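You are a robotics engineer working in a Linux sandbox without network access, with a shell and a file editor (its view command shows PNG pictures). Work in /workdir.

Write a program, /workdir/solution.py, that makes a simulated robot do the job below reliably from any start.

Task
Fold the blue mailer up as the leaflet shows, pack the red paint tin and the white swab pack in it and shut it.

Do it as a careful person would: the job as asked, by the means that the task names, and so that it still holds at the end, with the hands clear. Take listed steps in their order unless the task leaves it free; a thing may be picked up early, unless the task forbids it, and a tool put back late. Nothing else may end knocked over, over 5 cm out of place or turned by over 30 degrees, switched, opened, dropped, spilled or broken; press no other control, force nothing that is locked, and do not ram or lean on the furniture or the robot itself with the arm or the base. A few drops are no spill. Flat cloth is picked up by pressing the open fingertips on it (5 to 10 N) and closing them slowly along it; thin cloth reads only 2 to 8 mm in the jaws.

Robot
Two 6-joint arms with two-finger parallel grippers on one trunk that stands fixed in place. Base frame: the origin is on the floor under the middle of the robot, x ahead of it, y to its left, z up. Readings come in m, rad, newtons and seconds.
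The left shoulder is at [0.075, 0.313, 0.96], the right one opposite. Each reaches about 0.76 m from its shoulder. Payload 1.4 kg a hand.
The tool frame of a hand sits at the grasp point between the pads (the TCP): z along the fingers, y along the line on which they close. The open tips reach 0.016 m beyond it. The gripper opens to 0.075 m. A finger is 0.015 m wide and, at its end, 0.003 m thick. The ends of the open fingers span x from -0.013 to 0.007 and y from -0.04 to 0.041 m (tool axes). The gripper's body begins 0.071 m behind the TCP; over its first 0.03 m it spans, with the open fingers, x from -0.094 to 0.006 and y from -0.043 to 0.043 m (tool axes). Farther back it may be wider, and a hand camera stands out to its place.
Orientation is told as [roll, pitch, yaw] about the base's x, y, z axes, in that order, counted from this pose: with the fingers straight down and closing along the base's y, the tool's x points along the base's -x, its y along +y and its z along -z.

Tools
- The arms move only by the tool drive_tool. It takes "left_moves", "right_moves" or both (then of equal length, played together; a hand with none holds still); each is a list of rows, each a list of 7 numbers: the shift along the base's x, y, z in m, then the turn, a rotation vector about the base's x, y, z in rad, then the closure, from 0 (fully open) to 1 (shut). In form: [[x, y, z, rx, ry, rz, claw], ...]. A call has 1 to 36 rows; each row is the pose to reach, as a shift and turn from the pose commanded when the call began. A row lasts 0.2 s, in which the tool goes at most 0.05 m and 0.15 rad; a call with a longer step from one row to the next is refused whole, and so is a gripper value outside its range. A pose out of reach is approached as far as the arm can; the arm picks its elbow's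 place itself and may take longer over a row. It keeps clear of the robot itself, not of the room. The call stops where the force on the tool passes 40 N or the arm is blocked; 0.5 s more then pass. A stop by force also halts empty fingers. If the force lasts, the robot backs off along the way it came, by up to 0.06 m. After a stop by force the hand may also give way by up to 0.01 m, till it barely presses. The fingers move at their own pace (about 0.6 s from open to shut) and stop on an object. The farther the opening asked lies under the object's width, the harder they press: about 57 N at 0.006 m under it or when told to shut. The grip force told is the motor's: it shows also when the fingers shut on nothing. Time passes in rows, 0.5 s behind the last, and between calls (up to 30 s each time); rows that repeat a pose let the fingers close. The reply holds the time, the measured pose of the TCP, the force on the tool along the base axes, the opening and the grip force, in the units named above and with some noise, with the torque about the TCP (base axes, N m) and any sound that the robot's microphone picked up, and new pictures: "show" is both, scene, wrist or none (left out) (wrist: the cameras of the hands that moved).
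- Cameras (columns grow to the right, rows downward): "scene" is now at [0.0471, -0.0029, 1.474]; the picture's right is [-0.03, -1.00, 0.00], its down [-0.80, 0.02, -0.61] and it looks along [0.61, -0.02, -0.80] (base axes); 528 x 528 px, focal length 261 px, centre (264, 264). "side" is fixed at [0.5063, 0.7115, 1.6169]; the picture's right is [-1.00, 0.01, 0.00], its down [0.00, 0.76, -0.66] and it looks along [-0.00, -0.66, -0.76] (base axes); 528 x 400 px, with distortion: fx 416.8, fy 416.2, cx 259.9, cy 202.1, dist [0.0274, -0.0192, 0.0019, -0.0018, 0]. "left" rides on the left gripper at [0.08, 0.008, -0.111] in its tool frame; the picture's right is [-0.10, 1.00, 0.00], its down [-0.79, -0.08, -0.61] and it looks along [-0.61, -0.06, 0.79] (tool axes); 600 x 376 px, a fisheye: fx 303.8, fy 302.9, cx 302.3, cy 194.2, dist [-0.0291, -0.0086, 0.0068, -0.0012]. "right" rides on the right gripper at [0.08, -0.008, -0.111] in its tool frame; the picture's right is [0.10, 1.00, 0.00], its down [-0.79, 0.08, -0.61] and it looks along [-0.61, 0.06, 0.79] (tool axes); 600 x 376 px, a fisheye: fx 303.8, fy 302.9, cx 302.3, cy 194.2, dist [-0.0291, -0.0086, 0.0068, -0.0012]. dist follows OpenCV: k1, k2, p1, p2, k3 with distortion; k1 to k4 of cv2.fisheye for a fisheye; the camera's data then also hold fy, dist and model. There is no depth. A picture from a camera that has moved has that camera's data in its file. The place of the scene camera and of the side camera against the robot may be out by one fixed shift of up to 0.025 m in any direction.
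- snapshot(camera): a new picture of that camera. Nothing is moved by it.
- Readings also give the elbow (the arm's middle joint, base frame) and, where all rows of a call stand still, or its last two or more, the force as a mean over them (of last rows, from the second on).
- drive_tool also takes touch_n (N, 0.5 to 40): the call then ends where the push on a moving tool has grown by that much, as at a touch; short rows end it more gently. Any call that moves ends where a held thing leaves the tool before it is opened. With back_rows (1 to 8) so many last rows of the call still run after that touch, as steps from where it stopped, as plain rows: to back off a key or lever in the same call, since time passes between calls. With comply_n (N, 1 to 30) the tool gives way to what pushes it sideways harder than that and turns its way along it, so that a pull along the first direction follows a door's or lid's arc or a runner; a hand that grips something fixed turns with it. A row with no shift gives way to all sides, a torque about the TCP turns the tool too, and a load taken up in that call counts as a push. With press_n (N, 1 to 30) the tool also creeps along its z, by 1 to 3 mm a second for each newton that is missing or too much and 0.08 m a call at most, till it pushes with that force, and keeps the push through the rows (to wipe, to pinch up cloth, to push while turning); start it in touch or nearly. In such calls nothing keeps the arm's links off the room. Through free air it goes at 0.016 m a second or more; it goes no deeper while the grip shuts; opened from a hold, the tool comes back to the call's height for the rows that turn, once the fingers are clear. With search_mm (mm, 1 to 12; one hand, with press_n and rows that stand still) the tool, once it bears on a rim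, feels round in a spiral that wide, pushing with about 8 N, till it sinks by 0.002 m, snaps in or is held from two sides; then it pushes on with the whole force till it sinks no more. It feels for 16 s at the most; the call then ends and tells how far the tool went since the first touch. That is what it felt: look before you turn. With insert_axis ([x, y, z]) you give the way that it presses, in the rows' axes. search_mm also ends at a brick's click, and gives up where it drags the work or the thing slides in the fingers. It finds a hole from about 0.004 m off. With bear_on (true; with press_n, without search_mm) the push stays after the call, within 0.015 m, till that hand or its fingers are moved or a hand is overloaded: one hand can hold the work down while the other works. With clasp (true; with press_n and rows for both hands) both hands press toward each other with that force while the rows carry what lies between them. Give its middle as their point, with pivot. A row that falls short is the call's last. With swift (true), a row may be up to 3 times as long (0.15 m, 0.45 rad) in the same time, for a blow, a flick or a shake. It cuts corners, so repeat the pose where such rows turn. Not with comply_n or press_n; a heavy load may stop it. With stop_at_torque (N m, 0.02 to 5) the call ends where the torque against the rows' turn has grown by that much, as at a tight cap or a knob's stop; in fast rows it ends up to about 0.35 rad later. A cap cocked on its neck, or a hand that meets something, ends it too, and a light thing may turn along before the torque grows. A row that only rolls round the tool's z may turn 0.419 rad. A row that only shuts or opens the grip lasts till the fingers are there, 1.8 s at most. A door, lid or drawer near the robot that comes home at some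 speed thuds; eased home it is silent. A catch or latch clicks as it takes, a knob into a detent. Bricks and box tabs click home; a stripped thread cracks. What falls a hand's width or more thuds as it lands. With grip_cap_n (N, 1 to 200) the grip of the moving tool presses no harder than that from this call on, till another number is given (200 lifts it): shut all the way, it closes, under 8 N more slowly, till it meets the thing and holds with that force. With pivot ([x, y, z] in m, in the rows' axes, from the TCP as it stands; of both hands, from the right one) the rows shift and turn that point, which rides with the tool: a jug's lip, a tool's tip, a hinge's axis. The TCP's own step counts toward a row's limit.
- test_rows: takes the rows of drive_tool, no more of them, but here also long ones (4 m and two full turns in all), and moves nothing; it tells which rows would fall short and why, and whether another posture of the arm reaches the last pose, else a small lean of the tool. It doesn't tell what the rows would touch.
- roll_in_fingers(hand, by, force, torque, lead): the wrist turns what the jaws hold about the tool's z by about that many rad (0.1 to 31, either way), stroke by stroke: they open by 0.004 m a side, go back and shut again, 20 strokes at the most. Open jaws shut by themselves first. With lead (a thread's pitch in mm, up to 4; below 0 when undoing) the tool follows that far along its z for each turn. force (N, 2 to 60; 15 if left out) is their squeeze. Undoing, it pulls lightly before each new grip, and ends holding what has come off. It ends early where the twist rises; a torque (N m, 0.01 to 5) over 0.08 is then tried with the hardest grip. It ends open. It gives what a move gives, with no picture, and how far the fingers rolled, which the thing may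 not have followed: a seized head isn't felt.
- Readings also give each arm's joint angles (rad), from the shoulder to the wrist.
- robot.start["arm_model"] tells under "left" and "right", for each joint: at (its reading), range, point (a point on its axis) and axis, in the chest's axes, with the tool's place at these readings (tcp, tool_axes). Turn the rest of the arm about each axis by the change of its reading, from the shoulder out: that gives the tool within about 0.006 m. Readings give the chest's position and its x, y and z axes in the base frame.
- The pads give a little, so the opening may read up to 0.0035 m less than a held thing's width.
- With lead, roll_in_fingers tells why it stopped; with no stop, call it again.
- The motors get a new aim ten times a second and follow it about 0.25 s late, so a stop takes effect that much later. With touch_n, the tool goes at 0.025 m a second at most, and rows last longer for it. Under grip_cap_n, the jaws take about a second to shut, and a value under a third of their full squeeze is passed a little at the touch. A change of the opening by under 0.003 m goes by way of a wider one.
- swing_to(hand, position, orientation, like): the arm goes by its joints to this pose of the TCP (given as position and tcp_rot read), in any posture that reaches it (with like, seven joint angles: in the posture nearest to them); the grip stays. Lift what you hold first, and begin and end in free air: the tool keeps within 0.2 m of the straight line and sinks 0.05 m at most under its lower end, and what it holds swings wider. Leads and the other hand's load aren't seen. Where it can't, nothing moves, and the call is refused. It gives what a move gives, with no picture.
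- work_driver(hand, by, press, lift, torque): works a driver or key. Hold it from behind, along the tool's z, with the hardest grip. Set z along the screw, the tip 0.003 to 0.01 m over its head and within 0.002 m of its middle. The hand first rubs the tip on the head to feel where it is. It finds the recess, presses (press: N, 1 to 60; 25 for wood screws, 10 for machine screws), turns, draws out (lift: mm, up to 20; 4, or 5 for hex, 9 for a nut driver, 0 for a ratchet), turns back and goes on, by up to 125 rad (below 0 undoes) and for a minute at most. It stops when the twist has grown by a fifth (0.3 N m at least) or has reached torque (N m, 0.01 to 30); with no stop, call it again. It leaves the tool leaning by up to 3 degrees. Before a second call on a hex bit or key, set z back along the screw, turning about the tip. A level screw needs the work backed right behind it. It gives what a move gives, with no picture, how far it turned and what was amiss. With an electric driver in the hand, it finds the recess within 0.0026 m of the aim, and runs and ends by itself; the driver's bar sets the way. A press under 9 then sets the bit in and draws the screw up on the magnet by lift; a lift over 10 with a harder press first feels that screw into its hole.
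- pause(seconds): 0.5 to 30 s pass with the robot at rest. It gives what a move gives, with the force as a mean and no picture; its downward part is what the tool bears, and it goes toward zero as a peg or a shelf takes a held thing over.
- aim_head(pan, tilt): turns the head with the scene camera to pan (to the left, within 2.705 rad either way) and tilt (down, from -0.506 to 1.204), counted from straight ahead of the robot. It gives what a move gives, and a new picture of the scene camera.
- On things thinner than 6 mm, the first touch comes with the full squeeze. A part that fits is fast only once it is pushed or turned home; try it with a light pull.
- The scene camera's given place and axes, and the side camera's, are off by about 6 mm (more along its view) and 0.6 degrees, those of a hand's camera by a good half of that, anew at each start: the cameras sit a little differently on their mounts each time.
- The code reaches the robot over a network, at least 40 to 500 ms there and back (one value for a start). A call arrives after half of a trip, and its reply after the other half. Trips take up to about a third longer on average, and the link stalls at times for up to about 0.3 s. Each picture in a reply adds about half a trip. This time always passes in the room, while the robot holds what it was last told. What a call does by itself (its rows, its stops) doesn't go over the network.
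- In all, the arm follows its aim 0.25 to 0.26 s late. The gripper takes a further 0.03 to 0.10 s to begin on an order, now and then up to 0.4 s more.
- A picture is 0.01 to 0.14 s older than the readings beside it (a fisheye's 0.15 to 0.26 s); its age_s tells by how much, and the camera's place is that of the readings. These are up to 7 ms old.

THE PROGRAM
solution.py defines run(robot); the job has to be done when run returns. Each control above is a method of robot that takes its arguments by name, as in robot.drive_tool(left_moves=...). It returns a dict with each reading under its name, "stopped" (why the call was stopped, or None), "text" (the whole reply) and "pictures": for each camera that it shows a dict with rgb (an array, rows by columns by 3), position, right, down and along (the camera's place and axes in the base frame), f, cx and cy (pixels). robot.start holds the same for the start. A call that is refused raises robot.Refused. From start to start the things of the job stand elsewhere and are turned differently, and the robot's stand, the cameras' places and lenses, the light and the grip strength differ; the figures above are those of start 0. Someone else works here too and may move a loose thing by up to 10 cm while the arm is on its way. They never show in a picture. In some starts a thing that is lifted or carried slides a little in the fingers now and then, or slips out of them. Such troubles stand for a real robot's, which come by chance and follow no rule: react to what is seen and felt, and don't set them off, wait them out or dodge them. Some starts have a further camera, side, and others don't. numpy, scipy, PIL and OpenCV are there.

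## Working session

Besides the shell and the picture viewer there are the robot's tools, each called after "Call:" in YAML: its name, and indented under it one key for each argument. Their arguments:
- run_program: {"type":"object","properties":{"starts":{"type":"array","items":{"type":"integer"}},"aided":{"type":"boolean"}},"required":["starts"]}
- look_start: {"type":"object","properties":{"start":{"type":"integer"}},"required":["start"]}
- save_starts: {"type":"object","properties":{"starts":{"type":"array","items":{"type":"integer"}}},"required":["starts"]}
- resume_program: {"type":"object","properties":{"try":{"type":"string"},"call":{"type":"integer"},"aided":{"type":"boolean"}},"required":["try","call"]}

Start 0 reads:
time: 0.0
left_position: [0.3097, 0.5462, 0.9531]
left_tcp_rot: [0.016, -0.002, 0.005]
left_contact_force: [-0.4, 0.2, 0.1]
left_ft_torque: [0.0, 0.0, -0.02]
left_width: 0.075
left_finger_force: 0.0
left_joint angles: [-0.693, 0.424, 0.0, 1.415, 1.29, 1.581, -0.688]
left_elbow: [0.159, 0.3822, 1.2009]
right_position: [0.2735, -0.4475, 0.9494]
right_tcp_rot: [-0.01, 0.012, -0.005]
right_contact_force: [0.4, -0.2, 0.6]
right_ft_torque: [-0.02, -0.03, 0.02]
right_width: 0.075
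right_finger_force: 0.1
right_joint angles: [-0.513, 0.106, 0.0, 1.836, 1.203, 1.587, -0.508]
right_elbow: [0.1019, -0.3241, 1.222]
chest position: [-0.0001, 0.0001, 0.9601]
chest axes: [[1.0, 0.0, 0.0], [0.0, 1.0, 0.0], [0.0, 0.0, 1.0]]
head pan, tilt: [-0.031, 0.92]
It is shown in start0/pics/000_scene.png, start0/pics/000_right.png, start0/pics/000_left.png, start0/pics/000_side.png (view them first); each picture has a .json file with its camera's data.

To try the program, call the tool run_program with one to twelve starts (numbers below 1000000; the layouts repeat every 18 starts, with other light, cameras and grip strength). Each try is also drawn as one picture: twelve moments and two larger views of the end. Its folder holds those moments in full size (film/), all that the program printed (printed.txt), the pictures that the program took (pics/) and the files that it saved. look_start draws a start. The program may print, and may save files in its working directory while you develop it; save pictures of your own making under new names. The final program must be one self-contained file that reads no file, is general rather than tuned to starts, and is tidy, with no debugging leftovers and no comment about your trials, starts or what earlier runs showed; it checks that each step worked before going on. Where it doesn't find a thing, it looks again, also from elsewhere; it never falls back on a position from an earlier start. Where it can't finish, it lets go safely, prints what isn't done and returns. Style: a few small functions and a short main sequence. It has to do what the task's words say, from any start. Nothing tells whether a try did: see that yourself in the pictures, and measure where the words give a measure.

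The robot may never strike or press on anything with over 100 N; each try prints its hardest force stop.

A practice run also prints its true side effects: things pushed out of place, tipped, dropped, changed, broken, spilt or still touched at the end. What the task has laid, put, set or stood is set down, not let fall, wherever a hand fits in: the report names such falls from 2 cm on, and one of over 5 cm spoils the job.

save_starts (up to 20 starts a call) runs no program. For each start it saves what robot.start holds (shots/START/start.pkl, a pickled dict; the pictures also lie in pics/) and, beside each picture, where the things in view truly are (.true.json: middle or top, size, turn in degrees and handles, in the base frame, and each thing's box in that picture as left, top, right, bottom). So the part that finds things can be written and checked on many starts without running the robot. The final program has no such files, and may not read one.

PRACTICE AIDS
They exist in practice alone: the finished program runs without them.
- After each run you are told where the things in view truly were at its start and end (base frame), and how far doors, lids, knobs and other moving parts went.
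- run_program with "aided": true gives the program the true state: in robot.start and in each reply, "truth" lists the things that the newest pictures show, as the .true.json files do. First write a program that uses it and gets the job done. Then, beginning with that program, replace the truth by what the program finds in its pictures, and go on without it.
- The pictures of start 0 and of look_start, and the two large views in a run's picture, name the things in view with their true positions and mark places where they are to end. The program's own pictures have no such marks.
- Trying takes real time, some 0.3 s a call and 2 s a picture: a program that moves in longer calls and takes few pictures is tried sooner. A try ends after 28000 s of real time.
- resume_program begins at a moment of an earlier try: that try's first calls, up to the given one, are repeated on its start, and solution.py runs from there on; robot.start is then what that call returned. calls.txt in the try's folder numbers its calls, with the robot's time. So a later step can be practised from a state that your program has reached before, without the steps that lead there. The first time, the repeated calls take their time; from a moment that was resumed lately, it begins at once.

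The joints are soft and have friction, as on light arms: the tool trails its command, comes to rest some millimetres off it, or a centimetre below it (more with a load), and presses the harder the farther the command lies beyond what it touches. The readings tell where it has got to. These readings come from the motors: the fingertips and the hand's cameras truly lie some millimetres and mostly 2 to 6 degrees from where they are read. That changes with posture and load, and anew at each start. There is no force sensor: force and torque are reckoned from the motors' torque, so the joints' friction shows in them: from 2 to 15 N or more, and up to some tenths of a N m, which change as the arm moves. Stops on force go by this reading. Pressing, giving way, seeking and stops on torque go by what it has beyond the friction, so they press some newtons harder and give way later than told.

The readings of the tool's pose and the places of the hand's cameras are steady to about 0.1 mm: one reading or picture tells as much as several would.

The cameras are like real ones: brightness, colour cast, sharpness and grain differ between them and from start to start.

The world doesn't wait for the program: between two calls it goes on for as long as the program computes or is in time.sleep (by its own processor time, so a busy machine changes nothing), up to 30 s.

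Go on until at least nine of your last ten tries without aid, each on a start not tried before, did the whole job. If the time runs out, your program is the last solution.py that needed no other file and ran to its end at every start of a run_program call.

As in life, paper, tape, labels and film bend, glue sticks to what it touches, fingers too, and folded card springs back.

```bash
cd /workdir; ls -laR . | head -50; cat start0/pics/*.json; nproc; free -g; python3 -V
```

```text
.:
total 16
drwxr-xr-x  4 agent agent 4096 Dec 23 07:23 .
drwxr-xr-x 22 root  root  4096 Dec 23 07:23 ..
drwxr-xr-x  2 agent agent 4096 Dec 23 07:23 pics
drwxr-xr-x  3 agent agent 4096 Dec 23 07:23 start0

./pics:
total 8
drwxr-xr-x 2 agent agent 4096 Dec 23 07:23 .
drwxr-xr-x 4 agent agent 4096 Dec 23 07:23 ..

./start0:
total 12
drwxr-xr-x 3 agent agent 4096 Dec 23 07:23 .
drwxr-xr-x 4 agent agent 4096 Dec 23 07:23 ..
drwxr-xr-x 2 agent agent 4096 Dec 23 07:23 pics

./start0/pics:
total 1268
drwxr-xr-x 2 agent agent   4096 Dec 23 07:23 .
drwxr-xr-x 3 agent agent   4096 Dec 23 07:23 ..
-rw-r--r-- 1 agent agent    272 Jan  1  1970 000_left.json
-rw-r--r-- 1 agent agent 266463 Jan  1  1970 000_left.png
-rw-r--r-- 1 agent agent    276 Jan  1  1970 000_right.json
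-rw-r--r-- 1 agent agent 287338 Jan  1  1970 000_right.png
-rw-r--r-- 1 agent agent    198 Jan  1  1970 000_scene.json
-rw-r--r-- 1 agent agent 419023 Jan  1  1970 000_scene.png
-rw-r--r-- 1 agent agent    272 Jan  1  1970 000_side.json
-rw-r--r-- 1 agent agent 287366 Jan  1  1970 000_side.png
{"position": [0.2292, 0.5516, 1.0642], "right": [0.0922, 0.9956, 0.017], "down": [0.787, -0.0833, 0.6113], "along": [0.61, -0.043, -0.7912], "f": 303.8, "cx": 302.3, "cy": 194.2, "fy": 302.9, "dist": [-0.0291, -0.0086, 0.0068, -0.0012], "model": "fisheye", "age_s": 0.239}{"position": [0.195, -0.4542, 1.0604], "right": [-0.0931, 0.9956, -0.009], "down": [0.7954, 0.0797, 0.6008], "along": [0.5989, 0.0488, -0.7993], "f": 303.8, "cx": 302.3, "cy": 194.2, "fy": 302.9, "dist": [-0.0291, -0.0086, 0.0068, -0.0012], "model": "fisheye", "age_s": 0.211}{"position": [0.0471, -0.0029, 1.474], "right": [-0.0309, -0.9995, 0.0], "down": [-0.7951, 0.0246, -0.606], "along": [0.6057, -0.0188, -0.7955], "f": 261.1, "cx": 264.0, "cy": 264.0, "age_s": 0.088}{"position": [0.5063, 0.7115, 1.6169], "right": [-1.0, 0.0051, 0.0], "down": [0.0038, 0.755, -0.6558], "along": [-0.0033, -0.6558, -0.755], "f": 416.8, "cx": 259.9, "cy": 202.1, "fy": 416.2, "dist": [0.0274, -0.0192, 0.0019, -0.0018, 0], "model": "radial", "age_s": 0.088}2
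               total        used        free      shared  buff/cache   available
Mem:               3           0           3           0           0           3
Swap:              0           0           0
Python 3.13.15
```

View /workdir/start0/pics/000_scene.png

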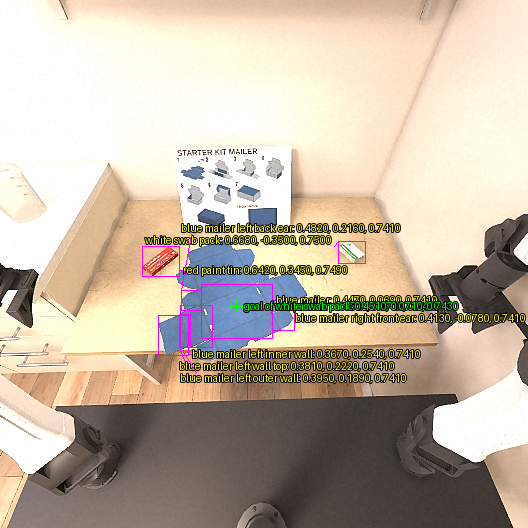

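View /workdir/start0/pics/000_side.png

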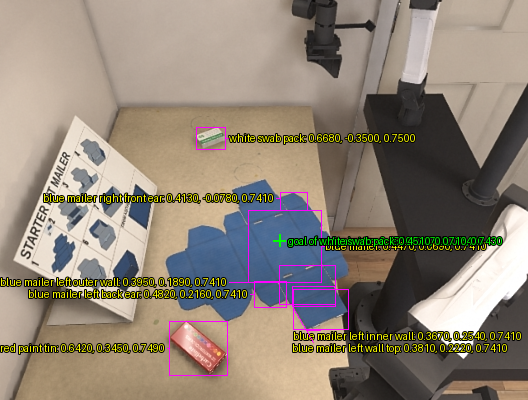

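View /workdir/start0/pics/000_left.png

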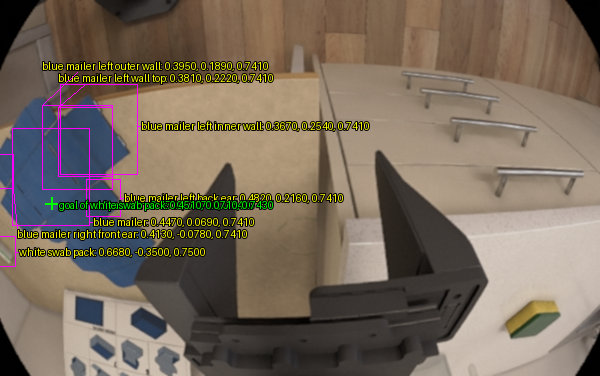

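View /workdir/start0/pics/000_right.png

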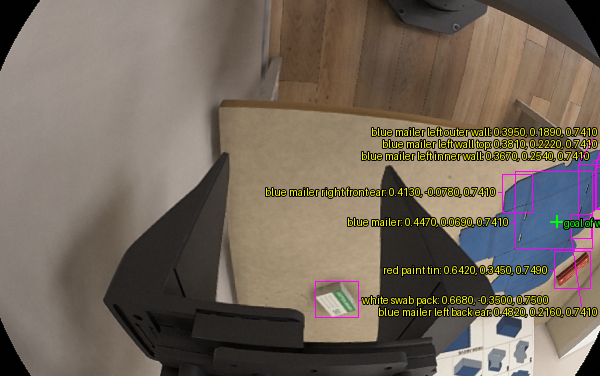

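Call:
save_starts:
  starts: [0,1,2,3,4,5,6,7,8,9,10,11,12,13,14,15,16,17]

```text
shots/0: start.pkl, pics/000_scene.true.json, pics/000_right.true.json, pics/000_left.true.json, pics/000_side.true.json
shots/1: start.pkl, pics/000_scene.true.json, pics/000_right.true.json, pics/000_left.true.json, pics/000_side.true.json
shots/2: start.pkl, pics/000_scene.true.json, pics/000_right.true.json, pics/000_left.true.json, pics/000_side.true.json
shots/3: start.pkl, pics/000_scene.true.json, pics/000_right.true.json, pics/000_left.true.json, pics/000_side.true.json
shots/4: start.pkl, pics/000_scene.true.json, pics/000_right.true.json, pics/000_left.true.json, pics/000_side.true.json
shots/5: start.pkl, pics/000_scene.true.json, pics/000_right.true.json, pics/000_left.true.json, pics/000_side.true.json
shots/6: start.pkl, pics/000_scene.true.json, pics/000_right.true.json, pics/000_left.true.json, pics/000_side.true.json
shots/7: start.pkl, pics/000_scene.true.json, pics/000_right.true.json, pics/000_left.true.json, pics/000_side.true.json
shots/8: start.pkl, pics/000_scene.true.json, pics/000_right.true.json, pics/000_left.true.json, pics/000_side.true.json
shots/9: start.pkl, pics/000_scene.true.json, pics/000_right.true.json, pics/000_left.true.json, pics/000_side.true.json
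shots/10: start.pkl, pics/000_scene.true.json, pics/000_right.true.json, pics/000_left.true.json, pics/000_side.true.json
shots/11: start.pkl, pics/000_scene.true.json, pics/000_right.true.json, pics/000_left.true.json, pics/000_side.true.json
shots/12: start.pkl, pics/000_scene.true.json, pics/000_right.true.json, pics/000_left.true.json, pics/000_side.true.json
shots/13: start.pkl, pics/000_scene.true.json, pics/000_right.true.json, pics/000_left.true.json, pics/000_side.true.json
shots/14: start.pkl, pics/000_scene.true.json, pics/000_right.true.json, pics/000_left.true.json, pics/000_side.true.json
shots/15: start.pkl, pics/000_scene.true.json, pics/000_right.true.json, pics/000_left.true.json, pics/000_side.true.json
shots/16: start.pkl, pics/000_scene.true.json, pics/000_right.true.json, pics/000_left.true.json, pics/000_side.true.json
shots/17: start.pkl, pics/000_scene.true.json, pics/000_right.true.json, pics/000_left.true.json, pics/000_side.true.json
```

```bash
cd /workdir; ls shots/0 shots/0/pics; cat shots/0/pics/000_scene.true.json; echo; python3 -c "
import pickle
d=pickle.load(open('shots/0/start.pkl','rb'))
for k,v in d.items():
    if k=='pictures': 
        for c,p in v.items(): print(c,{kk:(vv if kk!='rgb' else vv.shape) for kk,vv in p.items()})
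    else: print(k,repr(v))
"
```

```text
shots/0:
pics
start.pkl

shots/0/pics:
000_left.json
000_left.png
000_left.true.json
000_right.json
000_right.png
000_right.true.json
000_scene.json
000_scene.png
000_scene.true.json
000_side.json
000_side.png
000_side.true.json
{"time_s": 0.0, "things": [{"name": "blue mailer", "centre": [0.447, 0.069, 0.741], "size": [0.196, 0.118, 0.003], "yaw": -67.0, "tilt": 0, "foot_top_z": [0.74, 0.743], "box": [201, 284, 272, 338]}, {"name": "red paint tin", "centre": [0.642, 0.345, 0.749], "size": [0.12, 0.052, 0.019], "yaw": -39.0, "tilt": 0, "foot_top_z": [0.74, 0.759], "box": [142, 246, 179, 276]}, {"name": "blue mailer inside", "top": [0.451, 0.071, 0.743], "size": [0.152, 0.091], "yaw": -67.0}, {"name": "white swab pack", "centre": [0.668, -0.35, 0.75], "size": [0.082, 0.05, 0.02], "yaw": 31.0, "tilt": 0, "foot_top_z": [0.74, 0.76], "box": [338, 241, 365, 263]}, {"name": "blue mailer left inner wall", "centre": [0.367, 0.254, 0.741], "handles": [[0.357, 0.277, 0.741]], "moves": "turns", "axis": [0.92, 0.4, 0.0], "pivot": [0.379, 0.225, 0.741], "now": 0.0, "shut_open": [90.0, 0.0], "box": [158, 315, 188, 355]}, {"name": "blue mailer left wall top", "centre": [0.381, 0.222, 0.741], "moves": "turns", "axis": [0.92, 0.4, 0.0], "pivot": [0.382, 0.219, 0.741], "now": 0.0, "shut_open": [90.0, 0.0], "box": [179, 314, 190, 347]}, {"name": "blue mailer left outer wall", "centre": [0.395, 0.189, 0.741], "moves": "turns", "axis": [0.92, 0.4, 0.0], "pivot": [0.408, 0.159, 0.741], "now": -0.0, "shut_open": [90.0, 0.0], "box": [180, 305, 212, 347]}, {"name": "blue mailer left back ear", "centre": [0.482, 0.216, 0.741], "handles": [[0.47, 0.233, 0.741]], "moves": "turns", "axis": [0.92, 0.4, 0.0], "pivot": [0.494, 0.193, 0.741], "now": 0.0, "shut_open":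 [90.0, 0.0], "box": [181, 290, 201, 310]}, {"name": "blue mailer right front ear", "centre": [0.413, -0.078, 0.741], "handles": [[0.425, -0.096, 0.741]], "moves": "turns", "axis": [-0.92, -0.4, 0.0], "pivot": [0.4, -0.055, 0.741], "now": -0.0, "shut_open": [90.0, 0.0], "box": [272, 307, 294, 330]}]}
stopped None
text 'time: 0.0\nleft_position: [0.3097, 0.5462, 0.9531]\nleft_tcp_rot: [0.016, -0.002, 0.005]\nleft_contact_force: [-0.4, 0.2, 0.1]\nleft_ft_torque: [0.0, 0.0, -0.02]\nleft_width: 0.075\nleft_finger_force: 0.0\nleft_joint angles: [-0.693, 0.424, 0.0, 1.415, 1.29, 1.581, -0.688]\nleft_elbow: [0.159, 0.3822, 1.2009]\nright_position: [0.2735, -0.4475, 0.9494]\nright_tcp_rot: [-0.01, 0.012, -0.005]\nright_contact_force: [0.4, -0.2, 0.6]\nright_ft_torque: [-0.02, -0.03, 0.02]\nright_width: 0.075\nright_finger_force: 0.1\nright_joint angles: [-0.513, 0.106, 0.0, 1.836, 1.203, 1.587, -0.508]\nright_elbow: [0.1019, -0.3241, 1.222]\nchest position: [-0.0001, 0.0001, 0.9601]\nchest axes: [[1.0, 0.0, 0.0], [0.0, 1.0, 0.0], [0.0, 0.0, 1.0]]\nhead pan, tilt: [-0.031, 0.92]'
time 0.0
left_position [0.3097, 0.5462, 0.9531]
left_tcp_rot [0.016, -0.002, 0.005]
left_contact_force [-0.4, 0.2, 0.1]
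left_ft_torque [0.0, 0.0, -0.02]
left_width 0.075
left_finger_force 0.0
left_joint angles [-0.693, 0.424, 0.0, 1.415, 1.29, 1.581, -0.688]
left_elbow [0.159, 0.3822, 1.2009]
right_position [0.2735, -0.4475, 0.9494]
right_tcp_rot [-0.01, 0.012, -0.005]
right_contact_force [0.4, -0.2, 0.6]
right_ft_torque [-0.02, -0.03, 0.02]
right_width 0.075
right_finger_force 0.1
right_joint angles [-0.513, 0.106, 0.0, 1.836, 1.203, 1.587, -0.508]
right_elbow [0.1019, -0.3241, 1.222]
chest position [-0.0001, 0.0001, 0.9601]
chest axes [[1.0, 0.0, 0.0], [0.0, 1.0, 0.0], [0.0, 0.0, 1.0]]
head pan, tilt [-0.031, 0.92]
scene {'position': array([ 0.0471, -0.0029,  1.474 ]), 'right': array([-0.0309, -0.9995,  0.    ]), 'down': array([-0.7951,  0.0246, -0.606 ]), 'along': array([ 0.6057, -0.0188, -0.7955]), 'f': 261.1, 'cx': 264.0, 'cy': 264.0, 'age_s': 0.088, 'rgb': (528, 528, 3)}
right {'position': array([ 0.195 , -0.4542,  1.0604]), 'right': array([-0.0931,  0.9956, -0.009 ]), 'down': array([0.7954, 0.0797, 0.6008]), 'along': array([ 0.5989,  0.0488, -0.7993]), 'f': 303.8, 'cx': 302.3, 'cy': 194.2, 'fy': 302.9, 'dist': array([-0.0291, -0.0086,  0.0068, -0.0012]), 'model': 'fisheye', 'age_s': 0.211, 'rgb': (376, 600, 3)}
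left {'position': array([0.2292, 0.5516, 1.0642]), 'right': array([0.0922, 0.9956, 0.017 ]), 'down': array([ 0.787 , -0.0833,  0.6113]), 'along': array([ 0.61  , -0.043 , -0.7912]), 'f': 303.8, 'cx': 302.3, 'cy': 194.2, 'fy': 302.9, 'dist': array([-0.0291, -0.0086,  0.0068, -0.0012]), 'model': 'fisheye', 'age_s': 0.239, 'rgb': (376, 600, 3)}
side {'position': array([0.5063, 0.7115, 1.6169]), 'right': array([-1.    ,  0.0051,  0.    ]), 'down': array([ 0.0038,  0.755 , -0.6558]), 'along': array([-0.0033, -0.6558, -0.755 ]), 'f': 416.8, 'cx': 259.9, 'cy': 202.1, 'fy': 416.2, 'dist': array([ 0.0274, -0.0192,  0.0019, -0.0018,  0.    ]), 'model': 'radial', 'age_s': 0.088, 'rgb': (400, 528, 3)}
arm_model {'left': {'at': [-0.69324, 0.42359, 0.0, 1.41616, 1.29032, 1.58197, -0.68818], 'range': [[-2.58309, 3.01942], [-1.53589, 2.05949], [0.0, 0.0], [0.03491, 3.05433], [-1.53589, 1.53589], [0.03491, 3.10669], [-2.05949, 2.05949]], 'point': [[0.06, 0.3, -0.0409], [0.0754, 0.3128, 0.0], [0.0754, 0.3128, 0.0], [0.1589, 0.3821, 0.2407], [0.3528, 0.5432, 0.2334], [0.3838, 0.569, 0.1599], [0.3535, 0.5444, 0.1241]], 'axis': [[0.0, 0.0, -1.0], [-0.639, 0.7692, 0.0], [0.0, 0.0, 0.0], [-0.639, 0.7692, 0.0], [-0.639, 0.7692, 0.0], [0.7691, 0.639, 0.0115], [-0.0017, -0.016, 0.9999]], 'slides': [False, False, False, False, False, False, False], 'tcp': [0.3097, 0.5462, -0.0069], 'tool_axes': [[-1.0, -0.0052, -0.0018], [-0.0052, 0.9999, 0.016], [0.0017, 0.016, -0.9999]]}, 'right': {'at': [-0.5126, 0.10681, 0.0, 1.83696, 1.2034, 1.5865, -0.50789], 'range': [[-2.58309, 3.01942], [-1.53589, 2.05949], [0.0, 0.0], [0.03491, 3.05433], [-1.53589, 1.53589], [0.03491, 3.10669], [-2.05949, 2.05949]], 'point': [[0.06, -0.3, -0.0409], [0.0774, -0.3098, 0.0], [0.0774, -0.3098, 0.0], [0.102, -0.3236, 0.2625],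 [0.3198, -0.4462, 0.2291], [0.3539, -0.4654, 0.1549], [0.319, -0.4464, 0.1198]], 'axis': [[0.0, 0.0, 1.0], [0.4904, 0.8715, 0.0], [0.0, 0.0, 0.0], [0.4904, 0.8715, 0.0], [0.4904, 0.8715, 0.0], [-0.8715, 0.4904, 0.0054], [-0.0124, -0.0111, -0.9999]], 'slides': [False, False, False, False, False, False, False], 'tcp': [0.2734, -0.4477, -0.0106], 'tool_axes': [[-0.9999, 0.0048, 0.0124], [0.0046, 0.9999, -0.0111], [-0.0124, -0.0111, -0.9999]]}}
```

```bash
cd /workdir; python3 -c "
import json,pickle,glob
for s in range(18):
    th={}
    for f in glob.glob(f'shots/{s}/pics/*.true.json'):
        for t in json.load(open(f))['things']: th[t['name']]=t
    d=pickle.load(open(f'shots/{s}/start.pkl','rb'))
    print(s, d['chest position'], d['head pan, tilt'], d['left_position'], d['right_position'], list(d['pictures']))
    for n,t in th.items():
        if 'size' in t: print('    ',n,t.get('centre',t.get('top')),t['size'],t['yaw'])
    print('    ',[n[12:] for n,t in th.items() if 'size' not in t])
"
python3 -c "
from PIL import Image
W=Image.new('RGB',(528*3,528*2))
for k in range(3):
  for i in range(6):
    W.paste(Image.open(f'shots/{k*6+i}/pics/000_scene.png'),(528*(i%3),528*(i//3)))
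  W.save(f'pics/m{k}.png')
"
```

```text
0 [-0.0001, 0.0001, 0.9601] [-0.031, 0.92] [0.3097, 0.5462, 0.9531] [0.2735, -0.4475, 0.9494] ['scene', 'right', 'left', 'side']
     blue mailer [0.447, 0.069, 0.741] [0.196, 0.118, 0.003] -67.0
     red paint tin [0.642, 0.345, 0.749] [0.12, 0.052, 0.019] -39.0
     blue mailer inside [0.451, 0.071, 0.743] [0.152, 0.091] -67.0
     white swab pack [0.668, -0.35, 0.75] [0.082, 0.05, 0.02] 31.0
     ['left inner wall', 'left wall top', 'left outer wall', 'left back ear', 'right front ear']
1 [0.0002, 0.0, 0.96] [-0.194, 0.929] [0.2798, 0.4394, 0.9511] [0.2843, -0.1723, 1.0147] ['scene', 'right', 'left', 'side']
     blue mailer [0.432, -0.026, 0.741] [0.196, 0.118, 0.003] -100.0
     red paint tin [0.636, 0.208, 0.749] [0.12, 0.052, 0.019] -156.0
     blue mailer inside [0.436, -0.026, 0.743] [0.152, 0.091] -100.0
     white swab pack [0.397, -0.401, 0.75] [0.082, 0.05, 0.02] -31.0
     ['right front ear', 'right wall top', 'right inner wall', 'right outer wall', 'front wall', 'right back ear', 'back wall', 'left inner wall', 'left front ear', 'left wall top', 'right lid wing', 'left outer wall']
2 [0.0001, 0.0001, 0.9601] [-0.07, 0.927] [0.2485, 0.4816, 1.0042] [0.2771, -0.4454, 0.9495] ['scene', 'right', 'left', 'side']
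     blue mailer [0.433, 0.067, 0.741] [0.196, 0.118, 0.003] -72.0
     red paint tin [0.683, 0.327, 0.749] [0.12, 0.052, 0.019] 3.0
     blue mailer inside [0.437, 0.068, 0.743] [0.152, 0.091] -72.0
     white swab pack [0.563, -0.296, 0.75] [0.082, 0.05, 0.02] -104.0
     ['left inner wall', 'left wall top', 'left outer wall', 'left front ear', 'right front ear', 'right inner wall']
3 [0.0, 0.0, 0.9601] [0.094, 1.201] [0.2919, 0.1606, 0.9803] [0.3528, -0.4907, 0.9512] ['scene', 'right', 'left', 'side']
     blue mailer [0.437, 0.057, 0.741] [0.196, 0.118, 0.003] -86.0
     red paint tin [0.528, 0.406, 0.749] [0.12, 0.052, 0.019] 172.0
     blue mailer inside [0.441, 0.057, 0.743] [0.152, 0.091] -86.0
     white swab pack [0.572, -0.282, 0.75] [0.082, 0.05, 0.02] 108.0
     ['left front ear', 'front wall', 'left outer wall', 'left wall top', 'left inner wall', 'left back ear', 'right front ear', 'back wall', 'right outer wall', 'right wall top', 'left lid wing', 'right back ear']
4 [0.0001, -0.0, 0.96] [-0.255, 1.145] [0.3738, 0.4493, 0.953] [0.3508, -0.254, 0.9519] ['scene', 'right', 'left', 'side']
     blue mailer [0.381, -0.094, 0.741] [0.196, 0.118, 0.003] -108.0
     red paint tin [0.504, 0.193, 0.749] [0.12, 0.052, 0.019] -19.0
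     blue mailer inside [0.385, -0.095, 0.743] [0.152, 0.091] -108.0
     white swab pack [0.539, -0.479, 0.75] [0.082, 0.05, 0.02] 26.0
     measuring jug [0.62, 0.6, 0.982] [0.173, 0.12, 0.145] 100.0
     ['right wall top', 'right outer wall', 'right inner wall', 'right back ear', 'right front ear', 'right lid wing', 'back wall', 'front wall', 'lid', '', 'left back ear']
5 [-0.0003, 0.0001, 0.9598] [-0.223, 1.185] [0.3053, 0.386, 0.9842] [0.1978, -0.5233, 1.0084] ['scene', 'right', 'left', 'side']
     blue mailer [0.426, -0.192, 0.741] [0.196, 0.118, 0.003] -102.0
     red paint tin [0.59, 0.192, 0.749] [0.12, 0.052, 0.019] -26.0
     blue mailer inside [0.43, -0.193, 0.743] [0.152, 0.091] -102.0
     white swab pack [0.512, -0.47, 0.75] [0.082, 0.05, 0.02] -49.0
     measuring jug [0.67, 0.55, 0.982] [0.173, 0.12, 0.145] 100.0
     ['right inner wall', 'right wall top', 'right front ear', 'right outer wall', '', 'right back ear']
6 [-0.0001, 0.0, 0.96] [0.113, 1.122] [0.3086, 0.2445, 0.9996] [0.2612, -0.0763, 1.0087] ['scene', 'right', 'left', 'side']
     blue mailer [0.393, 0.061, 0.741] [0.196, 0.118, 0.003] -81.0
     red paint tin [0.438, 0.381, 0.749] [0.12, 0.052, 0.019] 3.0
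     blue mailer inside [0.397, 0.062, 0.743] [0.152, 0.091] -81.0
     white swab pack [0.311, -0.238, 0.75] [0.082, 0.05, 0.02] 136.0
     ['left inner wall', 'left wall top', 'left front ear', 'left outer wall', 'right front ear', 'front wall', 'right outer wall', 'left back ear', 'right wall top', 'right inner wall', 'back wall', 'right back ear']
7 [0.0001, 0.0002, 0.9601] [0.047, 1.11] [0.316, 0.1076, 0.9825] [0.25, -0.4809, 1.0117] ['scene', 'right', 'left', 'side']
     blue mailer [0.33, -0.05, 0.741] [0.196, 0.118, 0.003] -125.0
     red paint tin [0.36, 0.312, 0.749] [0.12, 0.052, 0.019] -61.0
     blue mailer inside [0.333, -0.052, 0.743] [0.152, 0.091] -125.0
     white swab pack [0.571, -0.321, 0.75] [0.082, 0.05, 0.02] -64.0
     ['left front ear', 'left outer wall', 'left wall top', 'front wall', 'left inner wall', 'left back ear', 'back wall', 'right front ear', 'right outer wall', 'left lid wing', 'right inner wall', 'right wall top']
8 [0.0002, -0.0001, 0.96] [0.099, 1.159] [0.3149, 0.2391, 1.0208] [0.2688, -0.0402, 0.9519] ['scene', 'right', 'left', 'side']
     blue mailer [0.309, 0.053, 0.741] [0.196, 0.118, 0.003] -67.0
     red paint tin [0.378, 0.376, 0.749] [0.12, 0.052, 0.019] 141.0
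     blue mailer inside [0.313, 0.054, 0.743] [0.152, 0.091] -67.0
     white swab pack [0.307, -0.279, 0.75] [0.082, 0.05, 0.02] 136.0
     ['right front ear', 'front wall', 'right outer wall', 'right wall top', 'right inner wall', 'right back ear', 'back wall', 'left back ear', 'left front ear', 'left wall top', 'left inner wall', 'left outer wall']
9 [-0.0001, 0.0002, 0.96] [0.044, 1.066] [0.2837, 0.1811, 1.0008] [0.3215, -0.0876, 0.9516] ['scene', 'right', 'left', 'side']
     blue mailer [0.291, 0.026, 0.741] [0.196, 0.118, 0.003] -127.0
     red paint tin [0.37, 0.338, 0.749] [0.12, 0.052, 0.019] 151.0
     blue mailer inside [0.294, 0.023, 0.743] [0.152, 0.091] -127.0
     white swab pack [0.255, -0.275, 0.75] [0.082, 0.05, 0.02] 14.0
     ['right back ear', 'back wall', 'right lid wing', 'lid', 'right outer wall', 'right wall top', 'left front ear', 'right inner wall', 'tuck flap', 'left outer wall', 'left wall top', 'right front ear']
10 [-0.0, 0.0002, 0.9598] [-0.058, 1.152] [0.2602, 0.0794, 1.0045] [0.3418, -0.196, 0.9561] ['scene', 'right', 'left', 'side']
     blue mailer [0.344, -0.004, 0.741] [0.196, 0.118, 0.003] -76.0
     red paint tin [0.382, 0.308, 0.749] [0.12, 0.052, 0.019] 156.0
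     blue mailer inside [0.348, -0.003, 0.743] [0.152, 0.091] -76.0
     white swab pack [0.27, -0.332, 0.75] [0.082, 0.05, 0.02] -10.0
     ['right wall top', 'right inner wall', 'right outer wall', 'right front ear', 'right back ear', 'left front ear', 'left outer wall', 'left wall top', 'front wall', 'left inner wall', 'left back ear', 'back wall']
11 [-0.0001, 0.0, 0.9599] [-0.007, 1.082] [0.2602, 0.0809, 0.9829] [0.3596, -0.1625, 0.9517] ['scene', 'right', 'left', 'side']
     blue mailer [0.296, -0.025, 0.741] [0.196, 0.118, 0.003] -75.0
     red paint tin [0.351, 0.33, 0.749] [0.12, 0.052, 0.019] -66.0
     blue mailer inside [0.3, -0.024, 0.743] [0.152, 0.091] -75.0
     white swab pack [0.414, -0.356, 0.75] [0.082, 0.05, 0.02] 127.0
     ['right outer wall', 'right wall top', 'right inner wall', 'right back ear', 'left outer wall', 'right front ear', 'left wall top', 'left front ear', 'left inner wall', 'left back ear', 'right lid wing', 'back wall']
12 [0.0, -0.0, 0.9599] [-0.113, 1.086] [0.2531, 0.1034, 1.0129] [0.2407, -0.4836, 1.0171] ['scene', 'right', 'left', 'side']
     blue mailer [0.438, -0.028, 0.741] [0.196, 0.118, 0.003] -88.0
     red paint tin [0.34, 0.253, 0.749] [0.12, 0.052, 0.019] -107.0
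     blue mailer inside [0.442, -0.028, 0.743] [0.152, 0.091] -88.0
     white swab pack [0.574, -0.423, 0.75] [0.082, 0.05, 0.02] -169.0
     ['left front ear', 'front wall', 'left outer wall', 'left wall top', 'left inner wall', 'left back ear', 'right front ear', 'back wall', 'right inner wall', 'right outer wall', 'right wall top']
13 [-0.0, -0.0001, 0.96] [-0.047, 0.934] [0.2748, 0.4426, 0.997] [0.2489, -0.4811, 1.0171] ['scene', 'right', 'left', 'side']
     blue mailer [0.439, -0.055, 0.741] [0.196, 0.118, 0.003] -84.0
     red paint tin [0.586, 0.311, 0.749] [0.12, 0.052, 0.019] -91.0
     blue mailer inside [0.443, -0.055, 0.743] [0.152, 0.091] -84.0
     white swab pack [0.619, -0.37, 0.75] [0.082, 0.05, 0.02] -122.0
     measuring jug [0.67, 0.65, 0.982] [0.173, 0.12, 0.145] 100.0
     ['right inner wall', 'left inner wall', 'right front ear', 'right wall top', 'left wall top']
14 [-0.0, -0.0001, 0.96] [-0.035, 0.833] [0.2831, 0.4336, 1.0108] [0.2399, -0.489, 0.978] ['scene', 'right', 'left', 'side']
     blue mailer [0.465, -0.042, 0.741] [0.196, 0.118, 0.003] -116.0
     red paint tin [0.669, 0.195, 0.749] [0.12, 0.052, 0.019] 139.0
     blue mailer inside [0.469, -0.044, 0.743] [0.152, 0.091] -116.0
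     white swab pack [0.633, -0.44, 0.75] [0.082, 0.05, 0.02] -149.0
     ['right inner wall', 'right wall top', 'right outer wall', 'left front ear']
15 [0.0001, -0.0002, 0.9599] [-0.173, 1.192] [0.2644, 0.0783, 1.0153] [0.3125, -0.2378, 0.9879] ['scene', 'right', 'left', 'side']
     blue mailer [0.284, -0.054, 0.741] [0.196, 0.118, 0.003] -54.0
     red paint tin [0.442, 0.273, 0.749] [0.12, 0.052, 0.019] -134.0
     blue mailer inside [0.288, -0.052, 0.743] [0.152, 0.091] -54.0
     white swab pack [0.258, -0.412, 0.75] [0.082, 0.05, 0.02] -158.0
     ['right front ear', 'right wall top', 'right outer wall', 'right inner wall', 'left back ear', 'left outer wall', 'left wall top', 'left inner wall', 'front wall', 'left lid wing', 'back wall', 'right back ear']
16 [0.0, 0.0001, 0.9599] [-0.19, 1.201] [0.3051, 0.3865, 0.9498] [0.3673, -0.2873, 0.9517] ['scene', 'right', 'left', 'side']
     blue mailer [0.321, -0.111, 0.741] [0.196, 0.118, 0.003] -84.0
     red paint tin [0.44, 0.133, 0.749] [0.12, 0.052, 0.019] 76.0
     blue mailer inside [0.325, -0.11, 0.743] [0.152, 0.091] -84.0
     white swab pack [0.331, -0.417, 0.75] [0.082, 0.05, 0.02] -56.0
     measuring jug [0.57, 0.55, 0.982] [0.173, 0.12, 0.145] 100.0
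     ['right wall top', 'right inner wall', 'right outer wall', 'right back ear', 'right front ear', 'right lid wing', 'back wall', 'front wall', 'lid', '', 'left inner wall']
17 [-0.0, 0.0, 0.9601] [-0.117, 1.082] [0.317, 0.103, 0.9525] [0.2421, -0.4912, 0.9502] ['scene', 'right', 'left', 'side']
     blue mailer [0.404, -0.054, 0.741] [0.196, 0.118, 0.003] -72.0
     red paint tin [0.49, 0.293, 0.749] [0.12, 0.052, 0.019] 42.0
     blue mailer inside [0.408, -0.052, 0.743] [0.152, 0.091] -72.0
     white swab pack [0.534, -0.421, 0.75] [0.082, 0.05, 0.02] 75.0
     ['left wall top', 'left inner wall', 'left outer wall', 'left front ear', 'left back ear', 'front wall', 'back wall', 'left lid wing', 'lid', 'right front ear', 'right outer wall', 'right back ear']
```

View /workdir/pics/m0.png

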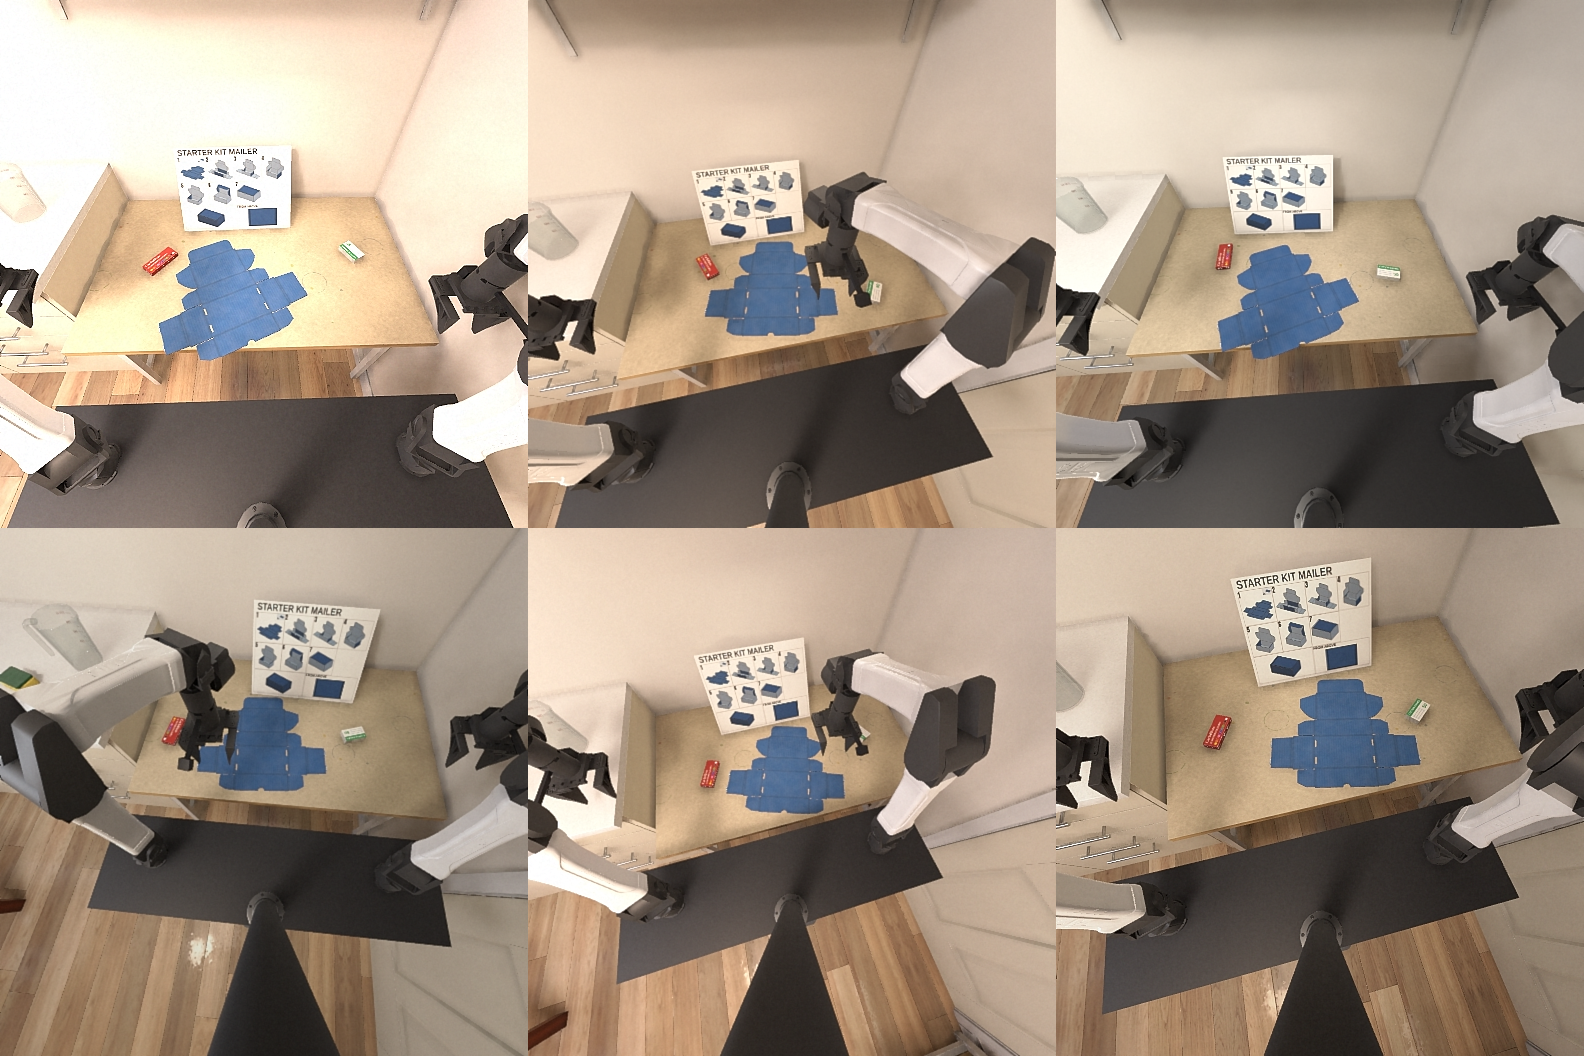

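View /workdir/pics/m1.png

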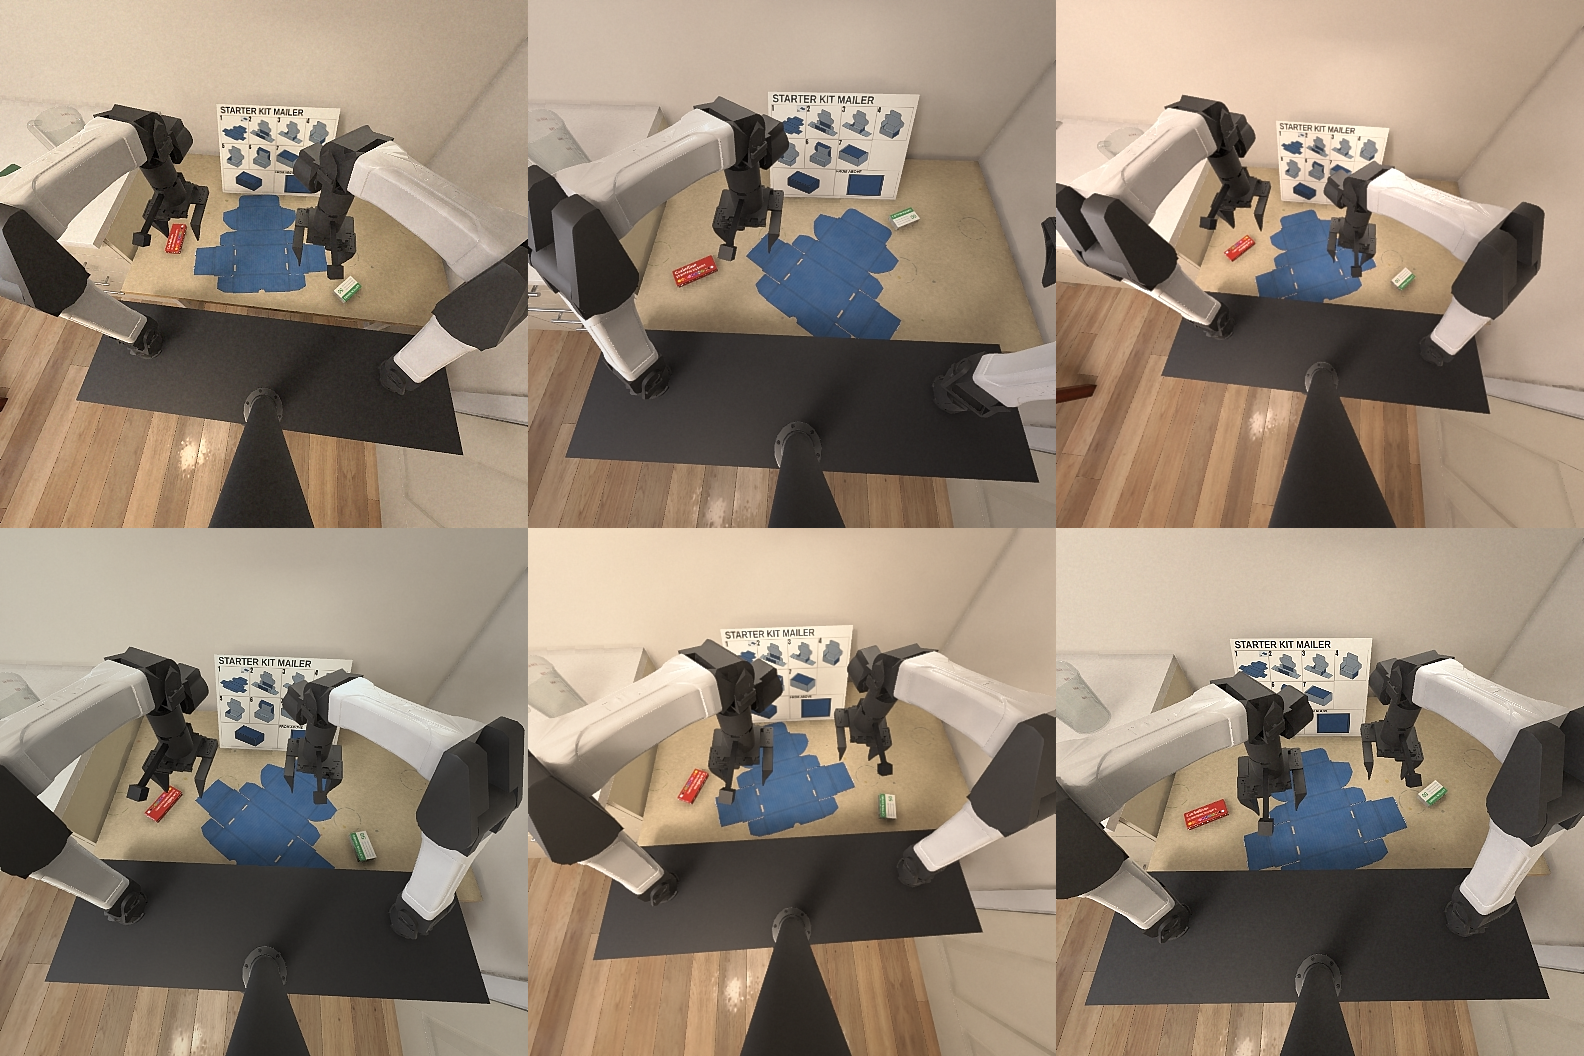

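View /workdir/pics/m2.png

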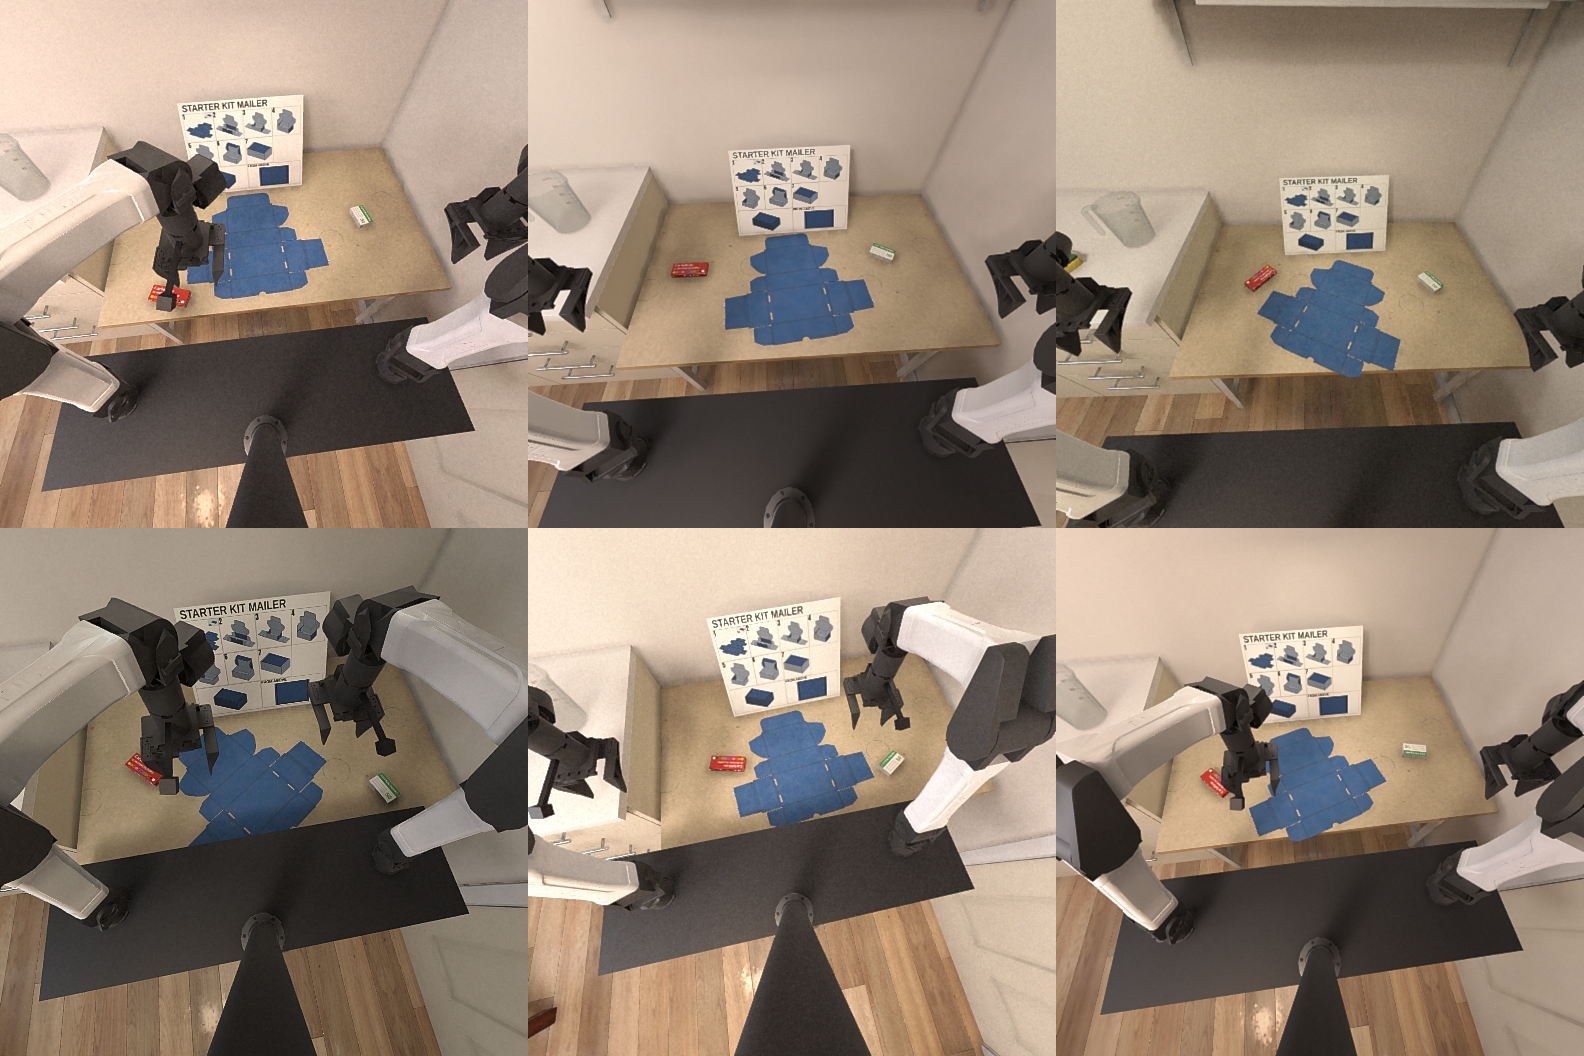

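```bash
cd /workdir; python3 -c "
import json,pickle,glob,numpy as np
parts={}
for s in range(18):
    th={}
    for f in glob.glob(f'shots/{s}/pics/*.true.json'):
        for t in json.load(open(f))['things']: th[t['name']]=t
    m=th['blue mailer']; ins=th['blue mailer inside']
    ax=[t['axis'] for n,t in th.items() if 'axis' in t]
    a=np.radians(m['yaw']); u=np.array([np.cos(a),np.sin(a),0]); v=np.array([-np.sin(a),np.cos(a),0]);R=np.array([u,v,[0,0,1]]);c=np.array(m['centre']);c[2]=0.74
    for n,t in th.items():
        if 'axis' in t:
            parts.setdefault(n,[]).append(np.concatenate([R@(np.array(t['centre'])-c),R@(np.array(t['pivot'])-c),R@np.array(t['axis']),R@(np.array(t['handles'][0])-c) if 'handles' in t else [np.nan]*3,t['shut_open'],[t['now']]]))
            if n=='blue mailer ' or len(n)<13: print(t)
np.set_printoptions(precision=4,suppress=True,linewidth=200)
for n in sorted(parts): print(n.ljust(32),len(parts[n]),np.mean(parts[n],0))
"
```

```text
blue mailer back wall            13 [ 0.0001  0.0917  0.001   0.0001  0.0589  0.001   0.9996  0.001   0.         nan     nan     nan 90.      0.      0.    ]
blue mailer front wall           11 [ 0.     -0.0912  0.001   0.0003 -0.059   0.001  -1.0001 -0.0008  0.         nan     nan     nan 90.      0.      0.    ]
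blue mailer left back ear        11 [-0.1213  0.09    0.001  -0.095   0.092   0.001  -0.0019  1.0006  0.     -0.1417  0.086   0.001  90.      0.      0.    ]
blue mailer left front ear       12 [-0.1212 -0.0903  0.001  -0.0946 -0.0925  0.001  -0.0007  0.9999  0.     -0.1417 -0.0865  0.001  90.      0.      0.    ]
blue mailer left inner wall      14 [-0.2019 -0.0004  0.001  -0.17   -0.0004  0.001  -0.0013  0.9995  0.     -0.2262 -0.0004  0.001  90.      0.      0.    ]
blue mailer left lid wing        4 [-0.1109  0.1817  0.001  -0.0872  0.1799  0.001  -0.0015  1.0006  0.     -0.1352  0.1936  0.001  90.      0.      0.    ]
blue mailer left outer wall      13 [-0.1309 -0.0002  0.001  -0.0981 -0.0001  0.001  -0.0014  1.0002  0.         nan     nan     nan 90.      0.      0.    ]
blue mailer left wall top        14 [-0.1666 -0.0003  0.001  -0.1632 -0.0003  0.001  -0.0011  0.9998  0.         nan     nan     nan 90.      0.      0.    ]
blue mailer lid                  4 [ 0.0001  0.1818  0.001   0.      0.1241  0.001   0.9987  0.002   0.         nan     nan     nan 90.      0.      0.    ]
blue mailer right back ear       12 [ 0.1214  0.0901  0.001   0.095   0.0923  0.001   0.0011 -0.9999  0.      0.1419  0.0863  0.001  90.      0.      0.    ]
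blue mailer right front ear      17 [ 0.1213 -0.0902  0.001   0.0951 -0.0922  0.001   0.001  -0.9997  0.      0.142  -0.0861  0.001  90.      0.      0.    ]
blue mailer right inner wall     15 [ 0.2022 -0.0001  0.001   0.1702  0.      0.001   0.0005 -0.9995  0.      0.2266 -0.0001  0.001  90.      0.      0.    ]
blue mailer right lid wing       5 [ 0.1111  0.182   0.001   0.0869  0.1798  0.001   0.0005 -0.9973  0.      0.1351  0.1939  0.001  90.      0.      0.    ]
blue mailer right outer wall     15 [ 0.131   0.      0.001   0.0984 -0.      0.001   0.0007 -1.      0.         nan     nan     nan 90.      0.      0.    ]
blue mailer right wall top       15 [ 0.167  -0.0001  0.001   0.1635  0.0001  0.001   0.0004 -0.9997  0.         nan     nan     nan 90.      0.      0.    ]
blue mailer tuck flap            1 [ 0.0012  0.2676  0.001   0.0015  0.239   0.001   1.      0.0023  0.      0.0013  0.289   0.001  90.      0.      0.    ]
```

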